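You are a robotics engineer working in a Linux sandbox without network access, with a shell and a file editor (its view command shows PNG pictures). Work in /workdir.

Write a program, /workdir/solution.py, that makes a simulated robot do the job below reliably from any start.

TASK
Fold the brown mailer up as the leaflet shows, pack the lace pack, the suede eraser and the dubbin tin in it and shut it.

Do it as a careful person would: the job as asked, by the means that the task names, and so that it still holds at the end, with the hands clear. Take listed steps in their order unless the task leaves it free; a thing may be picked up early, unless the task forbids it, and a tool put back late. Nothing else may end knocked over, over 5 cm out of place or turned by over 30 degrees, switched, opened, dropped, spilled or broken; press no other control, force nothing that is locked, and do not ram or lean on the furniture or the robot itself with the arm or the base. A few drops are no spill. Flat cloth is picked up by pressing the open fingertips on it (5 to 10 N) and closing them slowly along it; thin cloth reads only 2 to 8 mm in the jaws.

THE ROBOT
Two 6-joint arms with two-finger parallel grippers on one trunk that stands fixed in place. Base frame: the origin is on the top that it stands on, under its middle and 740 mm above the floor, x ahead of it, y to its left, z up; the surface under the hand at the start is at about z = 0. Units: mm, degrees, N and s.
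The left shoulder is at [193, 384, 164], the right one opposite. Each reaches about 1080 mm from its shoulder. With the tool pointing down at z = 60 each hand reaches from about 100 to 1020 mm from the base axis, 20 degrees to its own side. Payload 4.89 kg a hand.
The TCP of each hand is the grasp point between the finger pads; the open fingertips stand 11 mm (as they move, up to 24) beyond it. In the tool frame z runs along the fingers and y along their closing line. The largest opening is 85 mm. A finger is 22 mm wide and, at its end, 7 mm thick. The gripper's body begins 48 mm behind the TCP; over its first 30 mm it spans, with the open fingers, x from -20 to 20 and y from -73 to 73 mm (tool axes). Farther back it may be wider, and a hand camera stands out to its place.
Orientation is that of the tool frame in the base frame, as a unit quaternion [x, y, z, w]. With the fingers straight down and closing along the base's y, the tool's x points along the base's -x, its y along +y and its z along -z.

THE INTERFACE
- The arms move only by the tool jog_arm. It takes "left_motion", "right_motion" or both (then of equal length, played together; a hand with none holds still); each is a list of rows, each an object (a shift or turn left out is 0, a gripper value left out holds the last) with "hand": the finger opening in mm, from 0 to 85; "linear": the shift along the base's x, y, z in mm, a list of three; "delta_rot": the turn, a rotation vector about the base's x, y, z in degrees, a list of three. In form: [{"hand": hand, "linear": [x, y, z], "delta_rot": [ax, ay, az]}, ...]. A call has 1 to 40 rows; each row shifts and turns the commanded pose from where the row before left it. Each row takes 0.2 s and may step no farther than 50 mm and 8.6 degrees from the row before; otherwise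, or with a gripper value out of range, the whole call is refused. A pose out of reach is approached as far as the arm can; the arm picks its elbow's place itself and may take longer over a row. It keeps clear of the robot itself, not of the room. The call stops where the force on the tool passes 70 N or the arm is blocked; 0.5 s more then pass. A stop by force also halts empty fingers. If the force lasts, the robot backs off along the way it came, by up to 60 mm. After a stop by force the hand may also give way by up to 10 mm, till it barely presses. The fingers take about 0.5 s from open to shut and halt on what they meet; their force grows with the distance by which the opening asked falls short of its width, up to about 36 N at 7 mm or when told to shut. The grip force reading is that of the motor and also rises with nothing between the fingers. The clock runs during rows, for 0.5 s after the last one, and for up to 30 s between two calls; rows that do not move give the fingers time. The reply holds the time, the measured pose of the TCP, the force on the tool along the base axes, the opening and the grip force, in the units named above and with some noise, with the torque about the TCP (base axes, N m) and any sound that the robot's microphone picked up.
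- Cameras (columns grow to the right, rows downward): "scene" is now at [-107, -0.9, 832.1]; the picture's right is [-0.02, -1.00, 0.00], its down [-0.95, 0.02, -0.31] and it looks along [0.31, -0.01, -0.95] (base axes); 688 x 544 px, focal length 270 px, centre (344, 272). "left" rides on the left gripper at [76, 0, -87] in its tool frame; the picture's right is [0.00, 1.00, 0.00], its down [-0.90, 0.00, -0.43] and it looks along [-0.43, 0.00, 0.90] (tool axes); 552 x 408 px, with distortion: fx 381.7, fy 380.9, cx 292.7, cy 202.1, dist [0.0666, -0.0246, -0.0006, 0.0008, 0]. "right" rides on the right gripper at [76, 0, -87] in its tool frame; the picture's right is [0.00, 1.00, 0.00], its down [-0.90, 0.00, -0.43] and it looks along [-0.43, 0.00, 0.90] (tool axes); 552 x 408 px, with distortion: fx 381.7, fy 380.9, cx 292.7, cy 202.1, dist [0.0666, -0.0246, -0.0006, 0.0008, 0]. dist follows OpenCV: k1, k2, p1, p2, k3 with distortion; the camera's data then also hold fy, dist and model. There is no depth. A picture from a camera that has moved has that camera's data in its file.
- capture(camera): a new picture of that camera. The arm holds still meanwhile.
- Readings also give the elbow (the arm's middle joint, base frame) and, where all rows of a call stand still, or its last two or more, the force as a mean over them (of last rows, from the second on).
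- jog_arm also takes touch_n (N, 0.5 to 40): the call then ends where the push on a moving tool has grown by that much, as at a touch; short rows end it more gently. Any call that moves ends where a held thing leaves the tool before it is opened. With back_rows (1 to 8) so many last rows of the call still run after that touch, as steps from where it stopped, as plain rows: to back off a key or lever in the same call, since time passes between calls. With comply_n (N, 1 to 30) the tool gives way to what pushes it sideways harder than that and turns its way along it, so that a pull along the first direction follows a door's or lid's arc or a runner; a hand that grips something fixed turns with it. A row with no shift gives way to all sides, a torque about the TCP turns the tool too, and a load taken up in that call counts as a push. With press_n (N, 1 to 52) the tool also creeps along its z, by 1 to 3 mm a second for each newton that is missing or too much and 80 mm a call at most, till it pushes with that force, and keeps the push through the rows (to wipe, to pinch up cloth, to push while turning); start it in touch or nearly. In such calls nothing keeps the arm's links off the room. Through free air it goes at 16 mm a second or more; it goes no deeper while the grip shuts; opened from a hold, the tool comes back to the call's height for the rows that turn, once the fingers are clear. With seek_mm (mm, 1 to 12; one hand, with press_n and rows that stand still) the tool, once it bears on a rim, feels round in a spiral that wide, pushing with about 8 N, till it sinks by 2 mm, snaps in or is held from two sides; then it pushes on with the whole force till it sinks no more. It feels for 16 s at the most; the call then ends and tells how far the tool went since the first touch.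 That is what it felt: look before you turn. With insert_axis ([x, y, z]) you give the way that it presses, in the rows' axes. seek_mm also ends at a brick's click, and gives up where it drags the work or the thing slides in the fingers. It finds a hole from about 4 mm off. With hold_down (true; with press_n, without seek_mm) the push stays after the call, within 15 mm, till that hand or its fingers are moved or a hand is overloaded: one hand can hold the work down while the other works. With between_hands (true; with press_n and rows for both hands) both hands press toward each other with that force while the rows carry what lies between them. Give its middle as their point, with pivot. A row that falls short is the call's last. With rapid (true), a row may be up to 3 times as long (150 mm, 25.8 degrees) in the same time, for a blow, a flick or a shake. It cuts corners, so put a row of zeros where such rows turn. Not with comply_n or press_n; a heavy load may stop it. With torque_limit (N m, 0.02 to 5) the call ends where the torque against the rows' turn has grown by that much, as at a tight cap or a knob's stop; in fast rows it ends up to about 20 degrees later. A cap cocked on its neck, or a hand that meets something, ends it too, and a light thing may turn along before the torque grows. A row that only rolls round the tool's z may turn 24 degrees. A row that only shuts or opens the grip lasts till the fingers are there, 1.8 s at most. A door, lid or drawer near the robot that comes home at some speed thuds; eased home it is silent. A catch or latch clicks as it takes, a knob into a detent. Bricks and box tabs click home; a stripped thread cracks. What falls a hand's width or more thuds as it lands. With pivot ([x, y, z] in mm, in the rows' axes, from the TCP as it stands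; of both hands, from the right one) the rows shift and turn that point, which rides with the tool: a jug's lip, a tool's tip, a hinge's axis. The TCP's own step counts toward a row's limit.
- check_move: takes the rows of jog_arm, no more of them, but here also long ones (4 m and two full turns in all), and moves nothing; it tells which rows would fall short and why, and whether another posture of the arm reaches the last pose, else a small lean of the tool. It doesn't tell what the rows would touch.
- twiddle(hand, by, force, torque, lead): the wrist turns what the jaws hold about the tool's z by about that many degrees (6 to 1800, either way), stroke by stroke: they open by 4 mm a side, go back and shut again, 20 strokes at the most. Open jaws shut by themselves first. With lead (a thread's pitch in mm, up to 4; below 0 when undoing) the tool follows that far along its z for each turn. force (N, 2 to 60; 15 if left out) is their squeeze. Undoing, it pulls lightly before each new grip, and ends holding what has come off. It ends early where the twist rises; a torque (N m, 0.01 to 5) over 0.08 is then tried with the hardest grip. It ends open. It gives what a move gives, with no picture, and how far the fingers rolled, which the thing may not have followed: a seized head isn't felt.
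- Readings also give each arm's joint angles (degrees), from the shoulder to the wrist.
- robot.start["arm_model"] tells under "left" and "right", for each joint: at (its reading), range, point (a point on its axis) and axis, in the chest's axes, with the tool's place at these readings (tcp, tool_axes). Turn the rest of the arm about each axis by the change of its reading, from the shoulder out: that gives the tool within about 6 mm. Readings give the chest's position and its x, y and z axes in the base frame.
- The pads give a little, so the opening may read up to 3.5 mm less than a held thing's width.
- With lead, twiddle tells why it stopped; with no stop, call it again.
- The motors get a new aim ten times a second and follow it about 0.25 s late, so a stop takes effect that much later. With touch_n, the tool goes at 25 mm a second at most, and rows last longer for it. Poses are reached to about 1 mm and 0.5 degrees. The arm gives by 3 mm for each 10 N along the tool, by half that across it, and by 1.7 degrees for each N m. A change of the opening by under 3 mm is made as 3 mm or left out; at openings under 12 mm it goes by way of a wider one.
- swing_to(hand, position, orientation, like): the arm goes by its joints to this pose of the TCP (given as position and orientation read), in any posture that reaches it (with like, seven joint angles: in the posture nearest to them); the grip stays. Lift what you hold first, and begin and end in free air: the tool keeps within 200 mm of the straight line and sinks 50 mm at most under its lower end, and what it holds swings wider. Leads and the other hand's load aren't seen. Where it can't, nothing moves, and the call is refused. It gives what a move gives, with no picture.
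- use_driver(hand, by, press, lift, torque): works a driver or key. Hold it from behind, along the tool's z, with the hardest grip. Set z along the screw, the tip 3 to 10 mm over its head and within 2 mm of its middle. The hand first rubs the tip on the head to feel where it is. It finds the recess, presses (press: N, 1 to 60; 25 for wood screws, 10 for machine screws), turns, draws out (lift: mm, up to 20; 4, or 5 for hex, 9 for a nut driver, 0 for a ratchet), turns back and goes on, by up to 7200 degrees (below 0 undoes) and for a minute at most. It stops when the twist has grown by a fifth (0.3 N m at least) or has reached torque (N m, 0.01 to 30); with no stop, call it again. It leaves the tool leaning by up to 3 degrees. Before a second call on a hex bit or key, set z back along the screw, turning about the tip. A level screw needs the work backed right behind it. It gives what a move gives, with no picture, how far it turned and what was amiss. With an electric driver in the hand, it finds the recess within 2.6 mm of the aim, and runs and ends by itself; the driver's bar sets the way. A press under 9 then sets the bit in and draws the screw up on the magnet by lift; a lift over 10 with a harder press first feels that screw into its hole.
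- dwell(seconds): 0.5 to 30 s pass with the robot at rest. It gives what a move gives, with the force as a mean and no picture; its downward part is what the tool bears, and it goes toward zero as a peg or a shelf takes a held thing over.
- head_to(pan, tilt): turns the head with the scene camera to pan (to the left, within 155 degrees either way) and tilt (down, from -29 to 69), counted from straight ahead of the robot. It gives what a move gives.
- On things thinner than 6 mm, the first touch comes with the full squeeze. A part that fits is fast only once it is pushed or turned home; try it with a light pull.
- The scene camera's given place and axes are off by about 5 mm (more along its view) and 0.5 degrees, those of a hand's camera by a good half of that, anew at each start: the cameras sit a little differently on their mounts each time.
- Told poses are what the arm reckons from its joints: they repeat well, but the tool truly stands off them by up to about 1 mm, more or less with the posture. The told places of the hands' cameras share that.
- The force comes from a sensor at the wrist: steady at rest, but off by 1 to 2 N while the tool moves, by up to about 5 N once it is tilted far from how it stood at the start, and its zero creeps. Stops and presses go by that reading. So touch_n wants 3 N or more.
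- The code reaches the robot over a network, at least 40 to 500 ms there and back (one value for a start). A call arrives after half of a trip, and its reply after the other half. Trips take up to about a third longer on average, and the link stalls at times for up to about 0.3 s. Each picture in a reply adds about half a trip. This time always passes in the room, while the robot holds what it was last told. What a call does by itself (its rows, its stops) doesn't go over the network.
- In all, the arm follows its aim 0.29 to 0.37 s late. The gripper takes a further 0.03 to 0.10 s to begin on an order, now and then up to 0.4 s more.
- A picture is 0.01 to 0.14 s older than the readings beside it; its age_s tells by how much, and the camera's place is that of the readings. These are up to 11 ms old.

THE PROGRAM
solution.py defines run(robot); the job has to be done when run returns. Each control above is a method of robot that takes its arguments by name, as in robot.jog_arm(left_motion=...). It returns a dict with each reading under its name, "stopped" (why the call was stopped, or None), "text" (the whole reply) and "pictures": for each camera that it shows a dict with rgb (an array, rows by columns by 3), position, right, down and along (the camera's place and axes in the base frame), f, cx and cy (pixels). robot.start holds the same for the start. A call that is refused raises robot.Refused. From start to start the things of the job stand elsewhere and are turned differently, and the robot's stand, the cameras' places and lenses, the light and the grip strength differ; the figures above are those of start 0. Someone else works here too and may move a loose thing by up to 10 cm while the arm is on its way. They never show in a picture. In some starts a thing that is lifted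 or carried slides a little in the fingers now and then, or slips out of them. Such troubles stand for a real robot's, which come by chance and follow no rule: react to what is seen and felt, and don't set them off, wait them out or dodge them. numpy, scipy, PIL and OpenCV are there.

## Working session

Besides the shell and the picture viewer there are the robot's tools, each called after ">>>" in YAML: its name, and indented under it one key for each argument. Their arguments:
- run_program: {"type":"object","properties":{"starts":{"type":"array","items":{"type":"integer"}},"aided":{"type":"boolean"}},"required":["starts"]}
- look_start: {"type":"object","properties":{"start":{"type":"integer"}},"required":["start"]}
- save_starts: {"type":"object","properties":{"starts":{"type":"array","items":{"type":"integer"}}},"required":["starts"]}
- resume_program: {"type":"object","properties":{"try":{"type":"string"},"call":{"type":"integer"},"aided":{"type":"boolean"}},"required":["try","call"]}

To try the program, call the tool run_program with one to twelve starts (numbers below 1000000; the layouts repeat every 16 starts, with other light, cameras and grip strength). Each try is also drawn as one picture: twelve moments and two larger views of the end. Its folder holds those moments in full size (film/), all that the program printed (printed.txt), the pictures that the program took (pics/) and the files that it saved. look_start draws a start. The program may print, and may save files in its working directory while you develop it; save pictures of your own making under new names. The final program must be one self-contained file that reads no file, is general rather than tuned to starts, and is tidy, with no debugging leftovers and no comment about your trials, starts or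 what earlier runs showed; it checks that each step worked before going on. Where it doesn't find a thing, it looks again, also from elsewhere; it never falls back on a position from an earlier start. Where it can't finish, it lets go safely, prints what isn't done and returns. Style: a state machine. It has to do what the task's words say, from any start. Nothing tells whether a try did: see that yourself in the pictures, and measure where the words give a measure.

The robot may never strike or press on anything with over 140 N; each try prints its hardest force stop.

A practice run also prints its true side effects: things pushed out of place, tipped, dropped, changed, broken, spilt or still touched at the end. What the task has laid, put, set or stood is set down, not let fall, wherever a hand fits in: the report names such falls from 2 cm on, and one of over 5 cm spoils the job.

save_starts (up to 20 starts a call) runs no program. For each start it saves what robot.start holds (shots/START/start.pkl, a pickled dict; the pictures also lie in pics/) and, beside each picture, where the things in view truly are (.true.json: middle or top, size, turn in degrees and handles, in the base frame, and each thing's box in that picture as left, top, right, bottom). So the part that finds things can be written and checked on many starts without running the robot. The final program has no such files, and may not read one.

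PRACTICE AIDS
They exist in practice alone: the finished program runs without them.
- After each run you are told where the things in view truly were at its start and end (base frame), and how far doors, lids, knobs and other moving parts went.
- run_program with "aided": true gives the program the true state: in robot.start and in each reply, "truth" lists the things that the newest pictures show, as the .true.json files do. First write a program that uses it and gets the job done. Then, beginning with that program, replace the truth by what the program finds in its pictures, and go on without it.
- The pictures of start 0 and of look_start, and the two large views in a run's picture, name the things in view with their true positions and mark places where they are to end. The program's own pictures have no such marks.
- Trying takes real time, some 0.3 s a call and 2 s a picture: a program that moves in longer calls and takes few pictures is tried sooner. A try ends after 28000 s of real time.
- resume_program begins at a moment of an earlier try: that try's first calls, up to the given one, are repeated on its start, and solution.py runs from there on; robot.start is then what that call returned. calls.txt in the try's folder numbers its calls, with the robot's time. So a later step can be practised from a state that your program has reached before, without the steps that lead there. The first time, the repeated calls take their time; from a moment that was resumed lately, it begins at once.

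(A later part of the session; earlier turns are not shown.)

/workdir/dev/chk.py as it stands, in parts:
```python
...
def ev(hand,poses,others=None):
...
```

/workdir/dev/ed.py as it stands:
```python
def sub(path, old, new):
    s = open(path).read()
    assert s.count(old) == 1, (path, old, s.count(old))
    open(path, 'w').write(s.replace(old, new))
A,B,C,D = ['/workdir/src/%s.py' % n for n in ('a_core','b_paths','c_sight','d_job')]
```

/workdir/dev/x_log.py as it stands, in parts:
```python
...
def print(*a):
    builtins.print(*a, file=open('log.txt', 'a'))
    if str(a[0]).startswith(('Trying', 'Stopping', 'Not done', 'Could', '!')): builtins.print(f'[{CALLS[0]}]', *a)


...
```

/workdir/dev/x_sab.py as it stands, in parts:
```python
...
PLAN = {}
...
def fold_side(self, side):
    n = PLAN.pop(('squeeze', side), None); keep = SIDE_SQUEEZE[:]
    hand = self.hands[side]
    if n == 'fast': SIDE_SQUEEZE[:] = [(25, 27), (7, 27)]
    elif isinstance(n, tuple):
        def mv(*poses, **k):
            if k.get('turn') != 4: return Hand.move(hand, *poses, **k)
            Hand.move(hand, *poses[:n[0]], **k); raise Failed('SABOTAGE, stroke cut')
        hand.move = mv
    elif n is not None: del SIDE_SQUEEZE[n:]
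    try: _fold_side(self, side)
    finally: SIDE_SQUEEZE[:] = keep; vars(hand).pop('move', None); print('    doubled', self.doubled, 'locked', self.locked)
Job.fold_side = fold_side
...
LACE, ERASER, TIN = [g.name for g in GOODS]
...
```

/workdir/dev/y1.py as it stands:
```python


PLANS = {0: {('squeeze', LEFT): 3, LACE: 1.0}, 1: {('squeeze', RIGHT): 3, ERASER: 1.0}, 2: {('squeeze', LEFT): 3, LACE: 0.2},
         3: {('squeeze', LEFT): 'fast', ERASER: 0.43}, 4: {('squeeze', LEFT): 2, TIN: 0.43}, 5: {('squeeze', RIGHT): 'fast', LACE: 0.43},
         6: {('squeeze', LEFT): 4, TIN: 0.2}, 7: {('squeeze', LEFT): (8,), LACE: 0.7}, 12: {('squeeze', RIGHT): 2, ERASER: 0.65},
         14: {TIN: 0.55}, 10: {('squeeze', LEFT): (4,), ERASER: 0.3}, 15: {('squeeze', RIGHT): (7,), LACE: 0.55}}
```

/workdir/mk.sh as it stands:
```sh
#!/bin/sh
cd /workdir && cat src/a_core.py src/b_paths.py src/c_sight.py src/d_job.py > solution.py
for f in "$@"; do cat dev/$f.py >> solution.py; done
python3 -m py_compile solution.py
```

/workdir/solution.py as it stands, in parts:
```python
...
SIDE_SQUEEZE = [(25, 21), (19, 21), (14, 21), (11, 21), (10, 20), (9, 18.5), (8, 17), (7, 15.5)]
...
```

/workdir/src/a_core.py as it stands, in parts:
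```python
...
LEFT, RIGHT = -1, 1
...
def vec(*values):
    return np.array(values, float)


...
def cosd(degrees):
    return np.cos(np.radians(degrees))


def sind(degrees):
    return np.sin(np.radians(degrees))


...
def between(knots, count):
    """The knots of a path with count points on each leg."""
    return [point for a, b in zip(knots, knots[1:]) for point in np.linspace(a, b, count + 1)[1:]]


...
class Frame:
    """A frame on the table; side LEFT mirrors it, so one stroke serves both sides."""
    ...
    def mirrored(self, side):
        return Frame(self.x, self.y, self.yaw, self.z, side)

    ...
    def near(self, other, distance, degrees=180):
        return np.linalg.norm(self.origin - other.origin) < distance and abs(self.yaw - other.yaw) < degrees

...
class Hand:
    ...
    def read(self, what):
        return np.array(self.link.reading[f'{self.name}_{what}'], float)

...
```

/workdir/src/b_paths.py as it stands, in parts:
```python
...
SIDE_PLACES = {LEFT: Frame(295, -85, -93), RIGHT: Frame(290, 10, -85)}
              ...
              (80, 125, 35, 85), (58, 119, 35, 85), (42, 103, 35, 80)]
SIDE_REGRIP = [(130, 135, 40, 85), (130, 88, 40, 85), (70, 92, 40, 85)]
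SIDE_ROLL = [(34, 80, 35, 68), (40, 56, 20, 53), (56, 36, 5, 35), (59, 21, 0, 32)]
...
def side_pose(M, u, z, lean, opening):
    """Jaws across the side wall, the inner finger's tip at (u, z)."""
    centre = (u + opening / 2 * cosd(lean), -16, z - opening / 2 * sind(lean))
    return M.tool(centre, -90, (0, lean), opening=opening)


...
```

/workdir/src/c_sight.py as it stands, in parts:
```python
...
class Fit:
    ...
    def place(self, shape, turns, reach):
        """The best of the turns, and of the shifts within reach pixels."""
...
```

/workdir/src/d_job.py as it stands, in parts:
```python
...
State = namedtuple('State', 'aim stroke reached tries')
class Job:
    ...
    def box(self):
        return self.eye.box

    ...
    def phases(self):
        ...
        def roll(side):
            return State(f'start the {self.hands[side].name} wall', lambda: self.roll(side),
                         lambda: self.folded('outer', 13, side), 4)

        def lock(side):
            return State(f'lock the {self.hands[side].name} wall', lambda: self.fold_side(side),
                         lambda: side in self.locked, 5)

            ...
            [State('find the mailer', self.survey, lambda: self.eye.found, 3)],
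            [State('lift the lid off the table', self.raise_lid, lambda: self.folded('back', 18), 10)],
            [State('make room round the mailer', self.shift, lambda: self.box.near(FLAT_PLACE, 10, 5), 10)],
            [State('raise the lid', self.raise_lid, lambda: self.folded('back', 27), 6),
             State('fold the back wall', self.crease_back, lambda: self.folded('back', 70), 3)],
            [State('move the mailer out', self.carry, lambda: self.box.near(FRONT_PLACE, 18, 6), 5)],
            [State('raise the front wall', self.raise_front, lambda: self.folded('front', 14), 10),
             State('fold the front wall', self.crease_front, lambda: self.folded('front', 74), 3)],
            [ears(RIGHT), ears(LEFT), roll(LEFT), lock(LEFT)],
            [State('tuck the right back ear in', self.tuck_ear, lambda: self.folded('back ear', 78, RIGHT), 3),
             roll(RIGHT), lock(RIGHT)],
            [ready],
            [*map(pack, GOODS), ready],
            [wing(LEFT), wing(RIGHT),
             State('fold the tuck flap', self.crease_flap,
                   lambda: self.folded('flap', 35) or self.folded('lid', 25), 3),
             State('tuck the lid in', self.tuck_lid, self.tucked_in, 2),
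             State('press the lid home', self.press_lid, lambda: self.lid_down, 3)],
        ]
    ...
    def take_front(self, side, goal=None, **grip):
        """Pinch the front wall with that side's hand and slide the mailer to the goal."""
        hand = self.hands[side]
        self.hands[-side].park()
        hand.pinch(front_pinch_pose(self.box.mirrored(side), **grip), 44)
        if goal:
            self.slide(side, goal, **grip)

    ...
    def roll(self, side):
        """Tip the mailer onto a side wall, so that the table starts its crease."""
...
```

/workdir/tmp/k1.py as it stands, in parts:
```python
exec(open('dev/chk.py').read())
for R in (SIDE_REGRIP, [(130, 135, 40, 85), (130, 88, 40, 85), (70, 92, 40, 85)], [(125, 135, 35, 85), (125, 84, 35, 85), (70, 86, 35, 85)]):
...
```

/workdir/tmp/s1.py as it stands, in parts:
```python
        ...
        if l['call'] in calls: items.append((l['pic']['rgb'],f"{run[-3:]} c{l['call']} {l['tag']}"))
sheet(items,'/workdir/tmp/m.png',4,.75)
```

```bash
cd /workdir && for s in 160 161 162 163 164 165 166 167 170 172 174 175; do echo "$s: lid $(grep -c 's lift the lid' runs/059_start$s/log.txt) room $(grep -c 's make room' runs/059_start$s/log.txt) raise $(grep -c 's raise the lid' runs/059_start$s/log.txt) back $(grep -c 's fold the back' runs/059_start$s/log.txt) move $(grep -c 's move the mailer' runs/059_start$s/log.txt) front $(grep 's raise the front' runs/059_start$s/log.txt | grep -o 'FW=[0-9/]*' | tr '\n' ' ') n$(grep -c 's raise the front' runs/059_start$s/log.txt) ff $(grep -c 's fold the front' runs/059_start$s/log.txt) ears $(grep 'ears in' runs/059_start$s/log.txt | grep -oE '[LR](BE|FE|LW)=[-0-9/]*' | tr '\n' ' ')"; done
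```

```text
160: lid 2 room 2 raise 0 back 1 move 1 front FW=27/25  n1 ff 1 ears RBE=64/64 RFE=89/89 LBE=64/63 LFE=92/91 
161: lid 1 room 2 raise 0 back 1 move 1 front FW=26/26  n1 ff 1 ears RBE=65/64 RFE=90/90 LBE=64/62 LFE=90/90 
162: lid 1 room 3 raise 0 back 1 move 1 front FW=26/26  n1 ff 1 ears RBE=65/64 RFE=91/91 LBE=64/63 LFE=91/91 
163: lid 2 room 3 raise 0 back 1 move 1 front FW=28/26  n1 ff 1 ears RBE=65/63 RFE=93/92 LBE=65/64 LFE=90/90 
164: lid 1 room 2 raise 0 back 1 move 1 front FW=25/25  n1 ff 1 ears RBE=64/63 RFE=89/89 LBE=63/62 LFE=92/90 
165: lid 1 room 2 raise 0 back 1 move 1 front FW=26/25  n1 ff 1 ears RBE=63/63 RFE=89/90 LBE=64/63 LFE=89/89 
166: lid 1 room 3 raise 1 back 1 move 1 front FW=26/24  n2 ff 1 ears RBE=65/65 RFE=89/88 LBE=63/62 LFE=90/89 
167: lid 1 room 3 raise 1 back 1 move 1 front FW=27/25  n1 ff 1 ears RBE=64/63 RFE=88/89 LBE=63/63 LFE=91/91 
170: lid 1 room 3 raise 0 back 1 move 1 front FW=25/25  n1 ff 1 ears RBE=63/62 RFE=91/90 LBE=63/63 LFE=90/90 
172: lid 1 room 3 raise 1 back 1 move 1 front FW=28/26  n1 ff 1 ears RBE=64/63 RFE=91/90 LBE=64/63 LFE=91/90 
174: lid 1 room 3 raise 1 back 1 move 1 front FW=26/25  n1 ff 1 ears RBE=63/63 RFE=89/90 LBE=63/63 LFE=90/90 
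175: lid 2 room 3 raise 1 back 1 move 1 front FW=26/26  n1 ff 1 ears RBE=62/62 RFE=90/90 LBE=65/63 LFE=90/90 
```

```bash
cd /workdir && sed -n '205,228p' runs/059_start162/calls.txt | cut -c1-260; sed -n '258,276p' runs/059_start166/calls.txt | cut -c1-200; ls runs/059_start162/pics | head -50 | tr '\n' ' '; ls runs/059_start162/film
```

```text
205 576.4 s jog_arm
206 578.4 s jog_arm
207 580.1 s jog_arm
208 581.5 s jog_arm
209 585.3 s jog_arm
210 585.7 s capture
211 590.7 s jog_arm
212 593.0 s jog_arm
213 595.6 s jog_arm
214 599.9 s jog_arm
215 607.9 s jog_arm
216 609.9 s jog_arm
217 611.5 s jog_arm
218 612.9 s jog_arm
219 615.5 s jog_arm
220 617.2 s jog_arm
221 619.6 s jog_arm
222 622.8 s jog_arm
223 626.6 s jog_arm
224 627.0 s capture
225 631.9 s jog_arm
226 634.3 s jog_arm
227 636.9 s jog_arm
228 641.1 s jog_arm
258 625.0 s jog_arm
259 625.9 s jog_arm
260 626.0 s capture
261 630.5 s jog_arm
262 632.5 s jog_arm
263 634.8 s jog_arm
264 638.7 s jog_arm
265 646.4 s jog_arm
266 648.6 s jog_arm
267 649.9 s jog_arm
268 650.9 s jog_arm
269 657.7 s jog_arm
270 659.0 s jog_arm
271 661.1 s jog_arm
272 664.1 s jog_arm
273 667.6 s jog_arm
274 667.7 s capture
275 672.1 s jog_arm
276 674.2 s jog_arm
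000_left.json 000_left.png 000_right.json 000_right.png 000_scene.json 000_scene.png 002_right.json 002_right.png 005_right.json 005_right.png 008_right.json 008_right.png 010_right.json 010_right.png 017_right.json 017_right.png 047_right.json 047_right.png 057_right.json 057_right.png 066_right.json 066_right.png 083_right.json 083_right.png 108_right.json 108_right.png 119_right.json 119_right.png 145_right.json 145_right.png 166_right.json 166_right.png 191_right.json 191_right.png 214_right.json 214_right.png 225_right.json 225_right.png 253_right.json 253_right.png 268_right.json 268_right.png 296_right.json 296_right.png 325_right.json 325_right.png 342_right.json 342_right.png 00_0s.png
01_27s.png
02_73s.png
03_98s.png
04_127s.png
05_185s.png
06_243s.png
07_351s.png
08_436s.png
09_544s.png
10_753s.png
11_807s.png
```

```bash
cd /workdir && python3 - <<'EOF'
exec(open('/workdir/dev/ed.py').read())
sub(B, "[(130, 135, 40, 85), (130, 88, 40, 85), (70, 92, 40, 85)]", "[(128, 135, 40, 64), (128, 78, 40, 64), (104, 78, 40, 64), (90, 87, 40, 64), (62, 89, 38, 64)]")
sub(D, """        def lock(side):""", """        def place(side):
            return State(f'set the {self.hands[side].name} wall within reach',
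                         lambda: self.take_front(-side, SIDE_PLACES[side]),
                         lambda: side in self.locked or self.box.near(SIDE_PLACES[side], 25, 8), 4)

        def lock(side):""")
sub(D, "roll(LEFT), lock(LEFT)]", "roll(LEFT), place(LEFT), lock(LEFT)]")
sub(D, "roll(RIGHT), lock(RIGHT)]", "roll(RIGHT), place(RIGHT), lock(RIGHT)]")
sub(D, "lambda: side in self.locked, 5)", "lambda: side in self.locked, 7)")
EOF
cat > tmp/k2.py <<'EOF'
exec(open('dev/chk.py').read())
# planar picture of the regrip against a sprung wall
import cv2
def chain(o,t,i):
    p=[vec(88,1.6)]; a=0
    for d,l in ((o,76),(t,6.5),(i,74)): a+=d; p.append(p[-1]+l*vec(cosd(a),sind(a)))
    return np.array(p)
K=[SIDE_REGRIP[0]]+between(SIDE_REGRIP+SIDE_ROLL[:2],2)
im=np.full((3*330,5*380,3),255,np.uint8)
for n,(u,z,lean,op) in enumerate(K[:15]):
    o=vec(n%5*380,n//5*330); P=lambda q:tuple(int(c) for c in o+vec(q[0]*1.7,310-q[1]*1.7))
    ax=vec(sind(lean),cosd(lean)); cl=vec(cosd(lean),-sind(lean)); a=vec(u,z); b=a+op*cl
    for q,s in ((a,-1),(b,1)): cv2.fillConvexPoly(im,np.int32([P(q),P(q+37*ax),P(q+37*ax+s*12*cl),P(q+7*s*cl)]),(90,90,90))
    th=38
    while th<90:
        c=chain(th,52,59); pts=c[0]+np.linspace(0,1,40)[:,None]*(c[1]-c[0]); r=pts-b
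        if not ((r@ax>-1)&(r@cl>-1.6)).any() or b[1]>c[1][1]+3: break
        th+=1
    for sh,col in (((th,52,59),(0,0,255)),((th,52,46),(0,160,0)),((th,22,73),(255,0,255)),((90,70,107),(255,0,0))):
        cv2.polylines(im,[np.int32([P(q) for q in chain(*sh)])],False,col,1)
    cv2.line(im,P((0,0)),P((210,0)),(0,0,0)); cv2.putText(im,f'{u:.0f},{z:.0f} th{th}',P((0,170)),0,.5,(0,0,0))
cv2.imwrite('tmp/m.png',im)
for side in (LEFT, RIGHT):
    for dx in (0, -25):
        P = SIDE_PLACES[side]; B = Frame(P.x + dx, P.y, P.yaw); M = B.mirrored(side); h = 'left' if side == LEFT else 'right'
        print(h, dx, ev(h, [side_pose(M, *k) for k in K]))
EOF
python3 tmp/k2.py
```

```text
left 0 el154 s62 lf126 p126
left -25 el157 s44 lf149 p102
right 0 el156 s49 lf133 p151
right -25 el159 s32 lf156 p130
```

View /workdir/tmp/m.png

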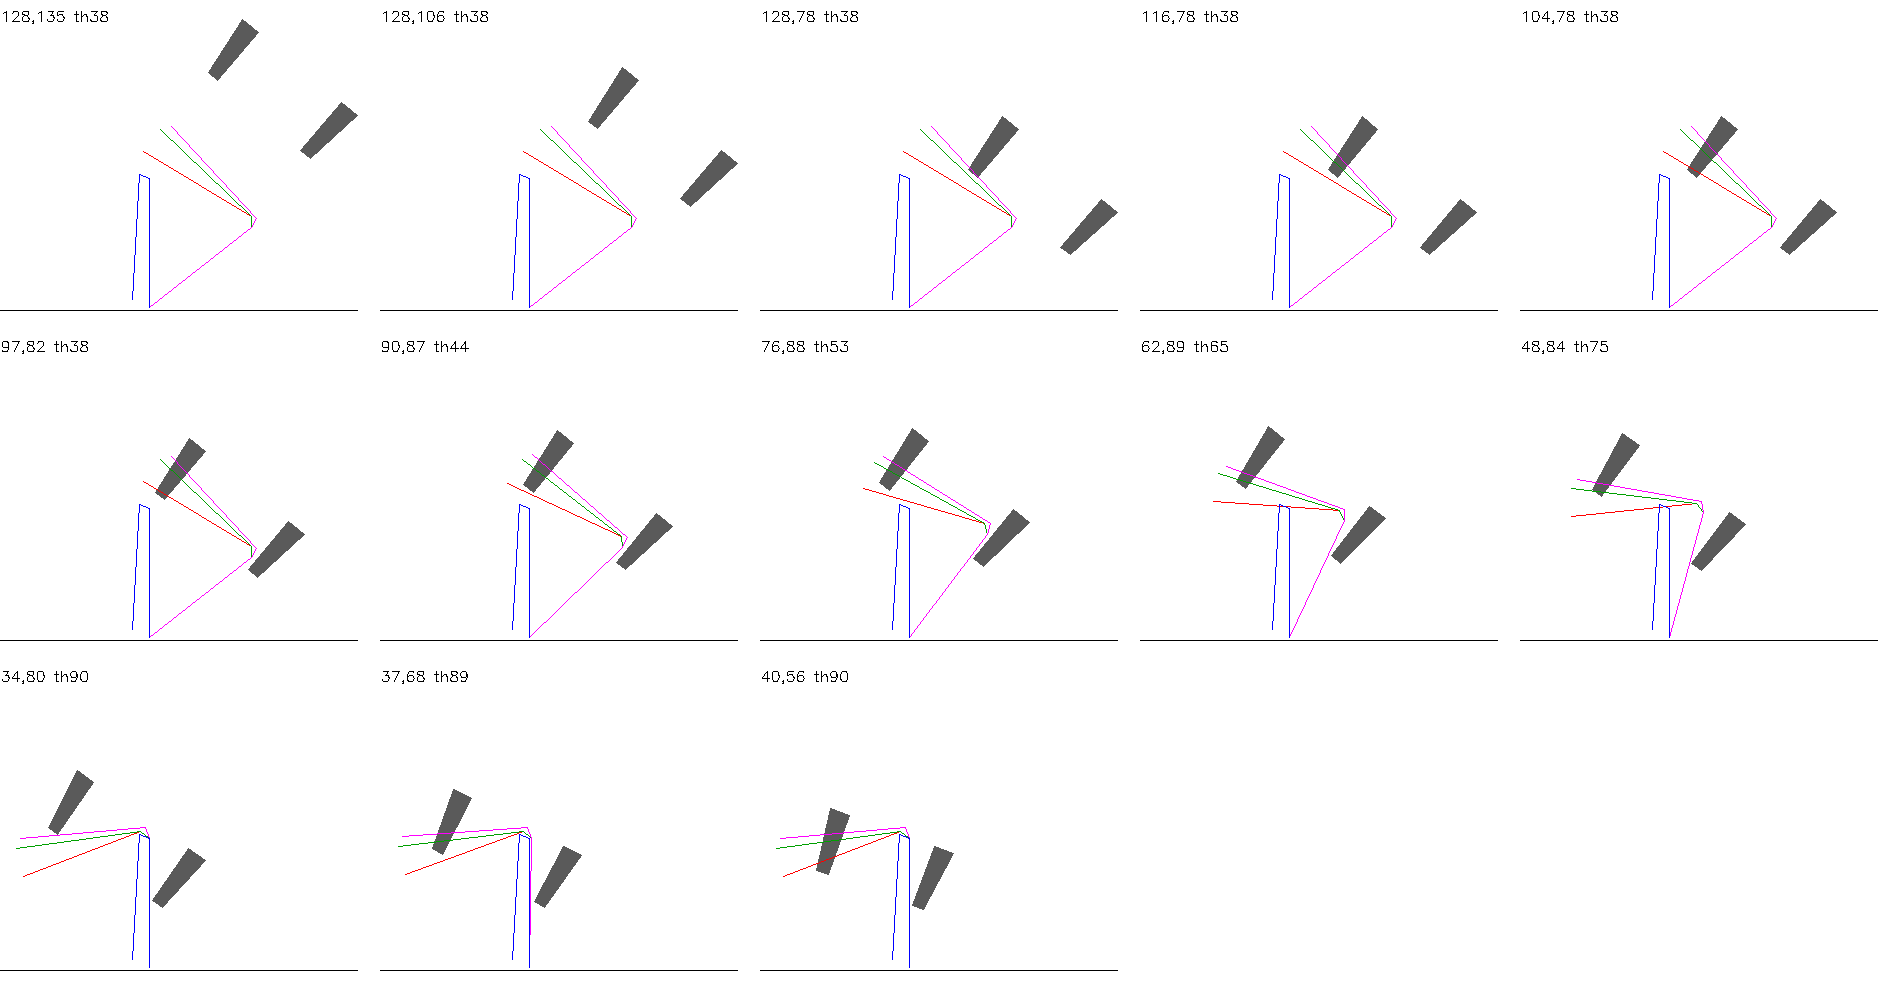

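```bash
cd /workdir && python3 - <<'EOF'
exec(open('/workdir/dev/ed.py').read())
sub(B, "[(128, 135, 40, 64), (128, 78, 40, 64), (104, 78, 40, 64), (90, 87, 40, 64), (62, 89, 38, 64)]", "[(130, 135, 40, 60), (130, 72, 40, 60), (106, 72, 40, 60), (92, 86, 40, 60), (64, 86, 38, 60)]")
S='/workdir/dev/x_sab.py'
sub(S, """    n = PLAN.pop(('squeeze', side), None); keep = SIDE_SQUEEZE[:]
""", """    n = PLAN.pop(('squeeze', side), None); keep = SIDE_SQUEEZE[:]; keep2 = SIDE_REGRIP[:]
    if isinstance(n, list):
        if n[1:]: PLAN['squeeze', side] = n[1:]
        n = n[0]
    if n == 'old': SIDE_REGRIP[:] = [(130, 135, 40, 85), (130, 88, 40, 85), (70, 92, 40, 85)]; n = None
""")
sub(S, "finally: SIDE_SQUEEZE[:] = keep; vars", "finally: SIDE_SQUEEZE[:] = keep; SIDE_REGRIP[:] = keep2; vars")
open('/workdir/dev/y1.py','w').write('''

L = ('squeeze', LEFT); R = ('squeeze', RIGHT)
PLANS = {0: {L: 3, LACE: 1.0}, 1: {L: 4, R: 3, ERASER: 1.0}, 2: {L: 3, LACE: 0.2},
         3: {L: [4, 'old'], ERASER: 0.43}, 4: {L: [3, 4], TIN: 0.43}, 5: {L: 5, R: 4, LACE: 0.43},
         6: {L: 4, TIN: 0.2}, 7: {L: [4, 'old'], LACE: 0.7}, 12: {L: 4, ERASER: 0.65},
         14: {L: 3, TIN: 0.55}, 10: {L: [4, 4], ERASER: 0.3}, 15: {L: 3, R: 3, LACE: 0.55}}
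''')
EOF
./mk.sh x_log x_sab y1 && python3 -c "
import runpy; runpy.run_path('solution.py'); print('ok')"
```

```text
ok
```

>>> run_program:
  starts: [160,161,162,163,164,165,166,167,170,172,174,175]
  aided: true

```text
start 160: the program ran to its end; ended at 1053 s after 422 calls; force stops 0; side effects: none; picture: runs/060_start160/film.png
truly, at the start (base frame, mm): brown mailer middle [152.0, -126.0, 2.0], turned -92.0 degrees; lace pack middle [188.0, 274.0, 12.0], turned -89.0 degrees; brown mailer inside top [156.0, -126.0, 3.0], turned -92.0 degrees; suede eraser middle [132.0, 271.0, 12.0], turned -84.0 degrees; dubbin tin middle [64.0, 267.0, 13.0], turned -87.0 degrees; mailer leaflet middle [542.0, -4.0, 133.0], turned -85.0 degrees; brown mailer left lid wing middle [332.0, -29.0, 2.0], turned to 0.0 degrees (shut 90.0, open 0.0); orange t-shirt middle [351.0, 300.0, 30.0], its own corners (two of the hem, then the upper outer ends) [[274.0, 321.0, 2.0], [340.0, 271.0, 4.0], [339.0, 214.0, 1.0], [296.0, 389.0, 1.0]], the middle of its top edge [450.0, 275.0, 9.0], 18% lying open; brown mailer tuck flap middle [412.0, -137.0, 2.0], turned to -0.0 degrees (shut 90.0, open 0.0); brown mailer lid middle [329.0, -133.0, 2.0], turned to -0.0 degrees (shut 90.0, open 0.0); brown mailer left back ear middle [244.0, -22.0, 2.0], turned to 0.0 degrees (shut 90.0, open 0.0); brown mailer back wall middle [241.0, -129.0, 2.0], turned to -0.0 degrees (shut 90.0, open 0.0); brown mailer left wall top middle [159.0, 41.0, 2.0], turned to 0.0 degrees (shut 90.0, open 0.0); brown mailer left inner wall middle [161.0, 81.0, 2.0], turned to 0.0 degrees (shut 90.0, open 0.0); brown mailer right lid wing middle [323.0, -238.0, 2.0], turned to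 0.0 degrees (shut 90.0, open 0.0); brown mailer left outer wall middle [158.0, 0.0, 2.0], turned to -0.0 degrees (shut 90.0, open 0.0)
truly, at the end (base frame, mm): orange t-shirt middle [351.0, 300.0, 30.0], its own corners (two of the hem, then the upper outer ends) [[274.0, 321.0, 2.0], [340.0, 271.0, 4.0], [339.0, 214.0, 1.0], [296.0, 389.0, 1.0]], the middle of its top edge [450.0, 275.0, 9.0], 18% lying open; brown mailer left wall top middle [305.0, 64.0, 77.0], turned to 87.8 degrees (shut 90.0, open 0.0); brown mailer left outer wall middle [304.0, 68.0, 39.0], turned to 89.6 degrees (shut 90.0, open 0.0); yellow t-shirt middle [317.0, -507.0, 30.0], its own corners (two of the hem, then the upper outer ends) [[283.0, -579.0, 2.0], [343.0, -523.0, 4.0], [399.0, -533.0, 1.0], [220.0, -545.0, 1.0]], the middle of its top edge [359.0, -414.0, 9.0], 18% lying open; brown mailer left inner wall middle [305.0, 61.0, 40.0], turned to 91.6 degrees (shut 90.0, open 0.0); brown mailer right wall top middle [327.0, -105.0, 77.0], turned to 90.5 degrees (shut 90.0, open 0.0); brown mailer lid middle [316.0, -20.0, 74.0], turned to 91.5 degrees (shut 90.0, open 0.0); brown mailer right outer wall middle [328.0, -108.0, 39.0], turned to 89.6 degrees (shut 90.0, open 0.0); brown mailer right lid wing middle [329.0, -96.0, 47.0], turned to 89.8 degrees (shut 90.0, open 0.0); brown mailer right inner wall middle [327.0, -101.0, 40.0], turned to 88.9 degrees (shut 90.0, open 0.0); brown mailer back wall middle [366.0, -13.0, 39.0], turned to 91.0 degrees (shut 90.0, open 0.0); mailer leaflet middle [542.0, -4.0, 133.0], turned -85.0 degrees; goods tray middle [120.0, 270.0, 6.0], turned -87.0 degrees; brown mailer tuck flap middle [267.0, -27.0, 38.0], turned to 88.2 degrees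 (shut 90.0, open 0.0); brown mailer front wall middle [264.0, -27.0, 39.0], turned to 89.3 degrees (shut 90.0, open 0.0); folded blue t-shirt middle [571.0, -503.0, 31.0], turned -89.0 degrees
truly, parts that move: brown mailer left lid wing turns from 90 (shut) to 0 (open) degrees: 0 at the start, 0 to 172 on the way, 90 at the end; brown mailer tuck flap turns from 90 (shut) to 0 (open) degrees: -0 at the start, -0.3 to 119.3 on the way, 88.2 at the end; brown mailer lid turns from 90 (shut) to 0 (open) degrees: -0 at the start, -17 to 91.5 on the way, 91.5 at the end; brown mailer left back ear turns from 90 (shut) to 0 (open) degrees: 0 at the start, -31.8 to 90 on the way, 89.5 at the end; brown mailer back wall turns from 90 (shut) to 0 (open) degrees: -0 at the start, -0 to 149.9 on the way, 91 at the end; brown mailer left wall top turns from 90 (shut) to 0 (open) degrees: 0 at the start, 0 to 93.3 on the way, 87.8 at the end; brown mailer left inner wall turns from 90 (shut) to 0 (open) degrees: 0 at the start, -0.1 to 103.1 on the way, 91.6 at the end; brown mailer right lid wing turns from 90 (shut) to 0 (open) degrees: 0 at the start, 0 to 172 on the way, 89.8 at the end
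[0] ! layout 0 {('squeeze', -1): 3, 'lace pack': 1.0}
[295] Trying to pack the lace pack: SABOTAGE, dropped.
[417] !   lid z 74.3
[421] !   repeats {'make room round the mailer': 2}

start 161: the program ran to its end; ended at 1128 s after 477 calls; force stops 0; side effects: none; picture: runs/060_start161/film.png
truly, at the start (base frame, mm): brown mailer middle [160.0, -94.0, 2.0], turned -93.0 degrees; lace pack middle [190.0, 260.0, 12.0], turned -84.0 degrees; brown mailer inside top [164.0, -95.0, 3.0], turned -93.0 degrees; suede eraser middle [135.0, 253.0, 12.0], turned -79.0 degrees; dubbin tin middle [67.0, 243.0, 13.0], turned -82.0 degrees; mailer leaflet middle [609.0, -25.0, 133.0], turned -91.0 degrees; brown mailer left lid wing middle [342.0, -1.0, 2.0], turned to 0.0 degrees (shut 90.0, open 0.0); brown mailer tuck flap middle [420.0, -110.0, 2.0], turned to -0.0 degrees (shut 90.0, open 0.0); brown mailer lid middle [337.0, -105.0, 2.0], turned to -0.0 degrees (shut 90.0, open 0.0); brown mailer left back ear middle [254.0, 8.0, 2.0], turned to 0.0 degrees (shut 90.0, open 0.0); orange t-shirt middle [351.0, 300.0, 30.0], its own corners (two of the hem, then the upper outer ends) [[274.0, 321.0, 2.0], [340.0, 271.0, 4.0], [339.0, 214.0, 1.0], [296.0, 389.0, 1.0]], the middle of its top edge [450.0, 275.0, 9.0], 18% lying open; door middle [664.0, 950.0, 259.0], turned to 0.0 degrees (shut 0.0, open 100.0); brown mailer back wall middle [249.0, -100.0, 2.0], turned to -0.0 degrees (shut 90.0, open 0.0); brown mailer right lid wing middle [329.0, -209.0, 2.0], turned to 0.0 degrees (shut 90.0, open 0.0); brown mailer left wall top middle [171.0, 72.0, 2.0], turned to 0.0 degrees (shut 90.0, open 0.0); brown mailer left inner wall middle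 [173.0, 112.0, 2.0], turned to 0.0 degrees (shut 90.0, open 0.0)
truly, at the end (base frame, mm): orange t-shirt middle [351.0, 300.0, 30.0], its own corners (two of the hem, then the upper outer ends) [[274.0, 321.0, 2.0], [340.0, 271.0, 4.0], [339.0, 214.0, 1.0], [296.0, 389.0, 1.0]], the middle of its top edge [450.0, 275.0, 9.0], 18% lying open; brown mailer left wall top middle [306.0, 63.0, 77.0], turned to 87.3 degrees (shut 90.0, open 0.0); brown mailer left outer wall middle [305.0, 66.0, 39.0], turned to 89.6 degrees (shut 90.0, open 0.0); yellow t-shirt middle [317.0, -507.0, 30.0], its own corners (two of the hem, then the upper outer ends) [[283.0, -579.0, 2.0], [343.0, -523.0, 4.0], [399.0, -533.0, 1.0], [220.0, -545.0, 1.0]], the middle of its top edge [359.0, -414.0, 9.0], 18% lying open; brown mailer left inner wall middle [306.0, 59.0, 40.0], turned to 92.1 degrees (shut 90.0, open 0.0); brown mailer right wall top middle [328.0, -106.0, 76.0], turned to 92.9 degrees (shut 90.0, open 0.0); brown mailer lid middle [317.0, -21.0, 74.0], turned to 91.5 degrees (shut 90.0, open 0.0); brown mailer right outer wall middle [328.0, -109.0, 39.0], turned to 89.7 degrees (shut 90.0, open 0.0); brown mailer right lid wing middle [329.0, -98.0, 47.0], turned to 89.2 degrees (shut 90.0, open 0.0); brown mailer back wall middle [367.0, -15.0, 39.0], turned to 91.0 degrees (shut 90.0, open 0.0); goods tray middle [122.0, 251.0, 6.0], turned -82.0 degrees; brown mailer tuck flap middle [268.0, -28.0, 38.0], turned to 88.2 degrees (shut 90.0, open 0.0); brown mailer front wall middle [265.0, -28.0, 39.0], turned to 89.3 degrees (shut 90.0, open 0.0); folded blue t-shirt middle [571.0, -503.0, 31.0], turned -89.0 degrees; folded teal t-shirt middle [579.0, -498.0, 10.0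], turned -91.0 degrees; mailer leaflet middle [609.0, -25.0, 133.0], turned -91.0 degrees
truly, parts that move: brown mailer left lid wing turns from 90 (shut) to 0 (open) degrees: 0 at the start, 0 to 172 on the way, 89.2 at the end; brown mailer tuck flap turns from 90 (shut) to 0 (open) degrees: -0 at the start, -0.8 to 118.3 on the way, 88.2 at the end; brown mailer lid turns from 90 (shut) to 0 (open) degrees: -0 at the start, -16.8 to 91.5 on the way, 91.5 at the end; brown mailer left back ear turns from 90 (shut) to 0 (open) degrees: 0 at the start, -30.4 to 90 on the way, 89.5 at the end; door turns from 0 (shut) to 100 (open) degrees: 0 at the start, 0 to 0 on the way, 0 at the end; brown mailer back wall turns from 90 (shut) to 0 (open) degrees: -0 at the start, -0 to 149.9 on the way, 91 at the end; brown mailer right lid wing turns from 90 (shut) to 0 (open) degrees: 0 at the start, 0 to 172 on the way, 89.2 at the end; brown mailer left wall top turns from 90 (shut) to 0 (open) degrees: 0 at the start, 0 to 96.3 on the way, 87.3 at the end
[0] ! layout 1 {('squeeze', -1): 4, ('squeeze', 1): 3, 'suede eraser': 1.0}
[371] Trying to pack the suede eraser: SABOTAGE, dropped.
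[472] !   lid z 74.8
[476] !   repeats {'make room round the mailer': 3, 'lock the left wall': 2, 'lock the right wall': 2}

start 162: the program ran to its end; ended at 1330 s after 506 calls; force stops 0; side effects: none; picture: runs/060_start162/film.png
truly, at the start (base frame, mm): brown mailer middle [153.0, -85.0, 2.0], turned -69.0 degrees; lace pack middle [188.0, 237.0, 12.0], turned -96.0 degrees; brown mailer inside top [157.0, -83.0, 3.0], turned -69.0 degrees; suede eraser middle [132.0, 241.0, 12.0], turned -91.0 degrees; dubbin tin middle [65.0, 246.0, 13.0], turned -94.0 degrees; door lever middle [664.0, 661.0, 281.0], turned to -0.0 degrees (shut 0.0, open 40.0); mailer leaflet middle [582.0, -55.0, 133.0], turned -81.0 degrees; brown mailer tuck flap middle [396.0, 8.0, 2.0], turned to -0.0 degrees (shut 90.0, open 0.0); brown mailer lid middle [318.0, -22.0, 2.0], turned to -0.0 degrees (shut 90.0, open 0.0); brown mailer left lid wing middle [280.0, 75.0, 2.0], turned to 0.0 degrees (shut 90.0, open 0.0); brown mailer right lid wing middle [354.0, -120.0, 2.0], turned to 0.0 degrees (shut 90.0, open 0.0); orange t-shirt middle [351.0, 300.0, 30.0], its own corners (two of the hem, then the upper outer ends) [[274.0, 321.0, 2.0], [340.0, 271.0, 4.0], [339.0, 214.0, 1.0], [296.0, 389.0, 1.0]], the middle of its top edge [450.0, 275.0, 9.0], 18% lying open; brown mailer back wall middle [236.0, -53.0, 2.0], turned to -0.0 degrees (shut 90.0, open 0.0); brown mailer left back ear middle [197.0, 47.0, 2.0], turned to 0.0 degrees (shut 90.0, open 0.0); brown mailer right back ear middle [273.0, -154.0, 2.0], turned to 0.0 degrees (shut 90.0, open 0.0); brown mailer left outer wall middle [108.0, 33.0, 2.0], turned to -0.0 degrees (shut 90.0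, open 0.0)
truly, at the end (base frame, mm): orange t-shirt middle [351.0, 300.0, 30.0], its own corners (two of the hem, then the upper outer ends) [[274.0, 321.0, 2.0], [340.0, 271.0, 4.0], [339.0, 214.0, 1.0], [296.0, 389.0, 1.0]], the middle of its top edge [450.0, 275.0, 9.0], 18% lying open; brown mailer left wall top middle [308.0, 65.0, 77.0], turned to 87.8 degrees (shut 90.0, open 0.0); brown mailer left outer wall middle [307.0, 68.0, 39.0], turned to 89.6 degrees (shut 90.0, open 0.0); brown mailer left inner wall middle [308.0, 61.0, 40.0], turned to 91.6 degrees (shut 90.0, open 0.0); yellow t-shirt middle [317.0, -507.0, 30.0], its own corners (two of the hem, then the upper outer ends) [[283.0, -579.0, 2.0], [343.0, -523.0, 4.0], [399.0, -533.0, 1.0], [220.0, -545.0, 1.0]], the middle of its top edge [359.0, -414.0, 9.0], 18% lying open; brown mailer right wall top middle [331.0, -104.0, 77.0], turned to 90.5 degrees (shut 90.0, open 0.0); brown mailer lid middle [320.0, -20.0, 74.0], turned to 91.5 degrees (shut 90.0, open 0.0); brown mailer right outer wall middle [332.0, -107.0, 39.0], turned to 89.6 degrees (shut 90.0, open 0.0); brown mailer right lid wing middle [333.0, -96.0, 47.0], turned to 90.0 degrees (shut 90.0, open 0.0); brown mailer right inner wall middle [331.0, -100.0, 40.0], turned to 88.9 degrees (shut 90.0, open 0.0); brown mailer back wall middle [370.0, -13.0, 39.0], turned to 91.0 degrees (shut 90.0, open 0.0); goods tray middle [120.0, 244.0, 6.0], turned -93.0 degrees; brown mailer tuck flap middle [271.0, -27.0, 38.0], turned to 88.2 degrees (shut 90.0, open 0.0); brown mailer front wall middle [268.0, -27.0, 39.0], turned to 89.3 degrees (shut 90.0, open 0.0); folded blue t-shirt middle [571.0, -503.0, 31.0], turned -89.0 degrees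; folded teal t-shirt middle [579.0, -498.0, 10.0], turned -91.0 degrees
truly, parts that move: door lever turns from 0 (shut) to 40 (open) degrees: -0 at the start, -0 to -0 on the way, -0 at the end; brown mailer tuck flap turns from 90 (shut) to 0 (open) degrees: -0 at the start, -1.4 to 119 on the way, 88.2 at the end; brown mailer lid turns from 90 (shut) to 0 (open) degrees: -0 at the start, -16.1 to 91.5 on the way, 91.5 at the end; brown mailer left lid wing turns from 90 (shut) to 0 (open) degrees: 0 at the start, -0.9 to 172 on the way, 90.2 at the end; brown mailer right lid wing turns from 90 (shut) to 0 (open) degrees: 0 at the start, 0 to 171.8 on the way, 90 at the end; brown mailer back wall turns from 90 (shut) to 0 (open) degrees: -0 at the start, -0 to 150.4 on the way, 91 at the end; brown mailer left back ear turns from 90 (shut) to 0 (open) degrees: 0 at the start, -34.5 to 90 on the way, 89.5 at the end; brown mailer right back ear turns from 90 (shut) to 0 (open) degrees: 0 at the start, -34.5 to 165.1 on the way, 89.5 at the end
[0] ! layout 2 {('squeeze', -1): 3, 'lace pack': 0.2}
[327] Trying to pack the lace pack: SABOTAGE, dropped.
[501] !   lid z 74.1
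[505] !   repeats {'make room round the mailer': 3, 'lock the left wall': 2, 'set the box ready': 2, 'pack the lace pack': 3}

start 163: the program ran to its end; ended at 1373 s after 497 calls; force stops 0; side effects: none; picture: runs/060_start163/film.png
truly, at the start (base frame, mm): brown mailer middle [162.0, -84.0, 2.0], turned -58.0 degrees; lace pack middle [153.0, 246.0, 12.0], turned -101.0 degrees; brown mailer inside top [165.0, -82.0, 3.0], turned -58.0 degrees; suede eraser middle [98.0, 255.0, 12.0], turned -96.0 degrees; dubbin tin middle [31.0, 265.0, 13.0], turned -99.0 degrees; mailer leaflet middle [558.0, -74.0, 133.0], turned -95.0 degrees; brown mailer tuck flap middle [383.0, 52.0, 2.0], turned to -0.0 degrees (shut 90.0, open 0.0); brown mailer lid middle [312.0, 8.0, 2.0], turned to -0.0 degrees (shut 90.0, open 0.0); brown mailer right lid wing middle [366.0, -81.0, 2.0], turned to 0.0 degrees (shut 90.0, open 0.0); brown mailer left lid wing middle [256.0, 97.0, 2.0], turned to 0.0 degrees (shut 90.0, open 0.0); orange t-shirt middle [351.0, 300.0, 30.0], its own corners (two of the hem, then the upper outer ends) [[274.0, 321.0, 2.0], [340.0, 271.0, 4.0], [339.0, 214.0, 1.0], [296.0, 389.0, 1.0]], the middle of its top edge [450.0, 275.0, 9.0], 18% lying open; brown mailer back wall middle [238.0, -37.0, 2.0], turned to -0.0 degrees (shut 90.0, open 0.0); brown mailer right back ear middle [293.0, -130.0, 2.0], turned to 0.0 degrees (shut 90.0, open 0.0); brown mailer left back ear middle [180.0, 54.0, 2.0], turned to 0.0 degrees (shut 90.0, open 0.0); brown mailer right outer wall middle [228.0, -191.0, 2.0], turned to -0.0 degrees (shut 90.0, open 0.0); door middle [664.0, 950.0, 259.0], turned to 0.0 degrees (shut 0.0,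 open 100.0)
truly, at the end (base frame, mm): orange t-shirt middle [351.0, 300.0, 30.0], its own corners (two of the hem, then the upper outer ends) [[274.0, 321.0, 2.0], [340.0, 271.0, 4.0], [339.0, 214.0, 1.0], [296.0, 389.0, 1.0]], the middle of its top edge [450.0, 275.0, 9.0], 18% lying open; brown mailer left wall top middle [308.0, 64.0, 77.0], turned to 89.3 degrees (shut 90.0, open 0.0); brown mailer left outer wall middle [308.0, 67.0, 39.0], turned to 89.6 degrees (shut 90.0, open 0.0); brown mailer left inner wall middle [309.0, 60.0, 40.0], turned to 90.2 degrees (shut 90.0, open 0.0); yellow t-shirt middle [317.0, -507.0, 30.0], its own corners (two of the hem, then the upper outer ends) [[283.0, -579.0, 2.0], [343.0, -523.0, 4.0], [399.0, -533.0, 1.0], [220.0, -545.0, 1.0]], the middle of its top edge [359.0, -414.0, 9.0], 18% lying open; brown mailer right wall top middle [332.0, -105.0, 76.0], turned to 92.0 degrees (shut 90.0, open 0.0); brown mailer lid middle [321.0, -21.0, 74.0], turned to 91.5 degrees (shut 90.0, open 0.0); brown mailer right outer wall middle [333.0, -108.0, 39.0], turned to 89.6 degrees (shut 90.0, open 0.0); brown mailer right lid wing middle [334.0, -96.0, 47.0], turned to 90.0 degrees (shut 90.0, open 0.0); brown mailer right inner wall middle [332.0, -101.0, 40.0], turned to 87.4 degrees (shut 90.0, open 0.0); brown mailer back wall middle [371.0, -13.0, 39.0], turned to 91.0 degrees (shut 90.0, open 0.0); brown mailer tuck flap middle [272.0, -28.0, 38.0], turned to 88.2 degrees (shut 90.0, open 0.0); brown mailer front wall middle [269.0, -28.0, 39.0], turned to 89.3 degrees (shut 90.0, open 0.0); folded blue t-shirt middle [571.0, -503.0, 31.0], turned -89.0 degrees; mailer leaflet middle [561.0, -74.0, 133.0], turned -95.0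 degrees; goods tray middle [86.0, 257.0, 6.0], turned -99.0 degrees
truly, parts that move: brown mailer tuck flap turns from 90 (shut) to 0 (open) degrees: -0 at the start, -0.5 to 117.6 on the way, 88.2 at the end; brown mailer lid turns from 90 (shut) to 0 (open) degrees: -0 at the start, -15.5 to 91.5 on the way, 91.5 at the end; brown mailer right lid wing turns from 90 (shut) to 0 (open) degrees: 0 at the start, 0 to 171.3 on the way, 90 at the end; brown mailer left lid wing turns from 90 (shut) to 0 (open) degrees: 0 at the start, -0.1 to 172 on the way, 91.2 at the end; brown mailer back wall turns from 90 (shut) to 0 (open) degrees: -0 at the start, -0 to 150.6 on the way, 91 at the end; brown mailer right back ear turns from 90 (shut) to 0 (open) degrees: 0 at the start, -35.9 to 161.6 on the way, 89.5 at the end; brown mailer left back ear turns from 90 (shut) to 0 (open) degrees: 0 at the start, -35.9 to 90 on the way, 89.5 at the end; brown mailer right outer wall turns from 90 (shut) to 0 (open) degrees: -0 at the start, -0 to 90.3 on the way, 89.6 at the end
[0] ! layout 3 {('squeeze', -1): [4, 'old'], 'suede eraser': 0.43}
[339] Trying to pack the suede eraser: SABOTAGE, dropped.
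[492] !   lid z 74.1
[496] !   repeats {'lift the lid off the table': 2, 'make room round the mailer': 3, 'set the box ready': 2, 'pack the suede eraser': 3}

start 164: the program ran to its end; ended at 1052 s after 466 calls; force stops 0; side effects: none; picture: runs/060_start164/film.png
truly, at the start (base frame, mm): brown mailer middle [137.0, -126.0, 2.0], turned -79.0 degrees; lace pack middle [193.0, 256.0, 12.0], turned -91.0 degrees; brown mailer inside top [141.0, -126.0, 3.0], turned -79.0 degrees; suede eraser middle [137.0, 255.0, 12.0], turned -86.0 degrees; dubbin tin middle [69.0, 255.0, 13.0], turned -89.0 degrees; door lever middle [664.0, 661.0, 281.0], turned to -0.0 degrees (shut 0.0, open 40.0); mailer leaflet middle [600.0, -42.0, 133.0], turned -95.0 degrees; brown mailer tuck flap middle [392.0, -76.0, 2.0], turned to -0.0 degrees (shut 90.0, open 0.0); orange t-shirt middle [351.0, 300.0, 30.0], its own corners (two of the hem, then the upper outer ends) [[274.0, 321.0, 2.0], [340.0, 271.0, 4.0], [339.0, 214.0, 1.0], [296.0, 389.0, 1.0]], the middle of its top edge [450.0, 275.0, 9.0], 18% lying open; brown mailer left lid wing middle [289.0, 10.0, 2.0], turned to 0.0 degrees (shut 90.0, open 0.0); brown mailer lid middle [310.0, -92.0, 2.0], turned to -0.0 degrees (shut 90.0, open 0.0); brown mailer right lid wing middle [329.0, -195.0, 2.0], turned to 0.0 degrees (shut 90.0, open 0.0); brown mailer left back ear middle [202.0, -4.0, 2.0], turned to 0.0 degrees (shut 90.0, open 0.0); brown mailer back wall middle [224.0, -109.0, 2.0], turned to -0.0 degrees (shut 90.0, open 0.0)
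truly, at the end (base frame, mm): brown mailer middle [315.0, -20.0, 2.0], turned -82.0 degrees; lace pack middle [312.0, 32.0, 11.0], turned -173.0 degrees; brown mailer inside top [319.0, -20.0, 3.0], turned -82.0 degrees; suede eraser middle [329.0, -72.0, 11.0], turned -173.0 degrees; dubbin tin middle [278.0, 62.0, 87.0], turned -172.0 degrees; brown mailer right lid wing middle [379.0, -117.0, 125.0], turned to 0.0 degrees (shut 90.0, open 0.0); yellow t-shirt middle [317.0, -507.0, 30.0], its own corners (two of the hem, then the upper outer ends) [[283.0, -579.0, 2.0], [343.0, -523.0, 4.0], [399.0, -533.0, 1.0], [220.0, -545.0, 1.0]], the middle of its top edge [359.0, -414.0, 9.0], 18% lying open; brown mailer right wall top middle [326.0, -105.0, 76.0], turned to 93.8 degrees (shut 90.0, open 0.0); brown mailer tuck flap middle [361.0, -14.0, 210.0], turned to 0.4 degrees (shut 90.0, open 0.0); brown mailer right outer wall middle [327.0, -108.0, 39.0], turned to 89.7 degrees (shut 90.0, open 0.0); brown mailer right inner wall middle [326.0, -101.0, 39.0], turned to 85.7 degrees (shut 90.0, open 0.0); brown mailer lid middle [364.0, -14.0, 126.0], turned to 2.9 degrees (shut 90.0, open 0.0); folded blue t-shirt middle [571.0, -503.0, 31.0], turned -89.0 degrees; folded teal t-shirt middle [579.0, -498.0, 10.0], turned -91.0 degrees; brown mailer front wall middle [264.0, -27.0, 39.0], turned to 90.3 degrees (shut 90.0, open 0.0); brown mailer back wall middle [366.0, -13.0, 39.0], turned to 89.4 degrees (shut 90.0, open 0.0)
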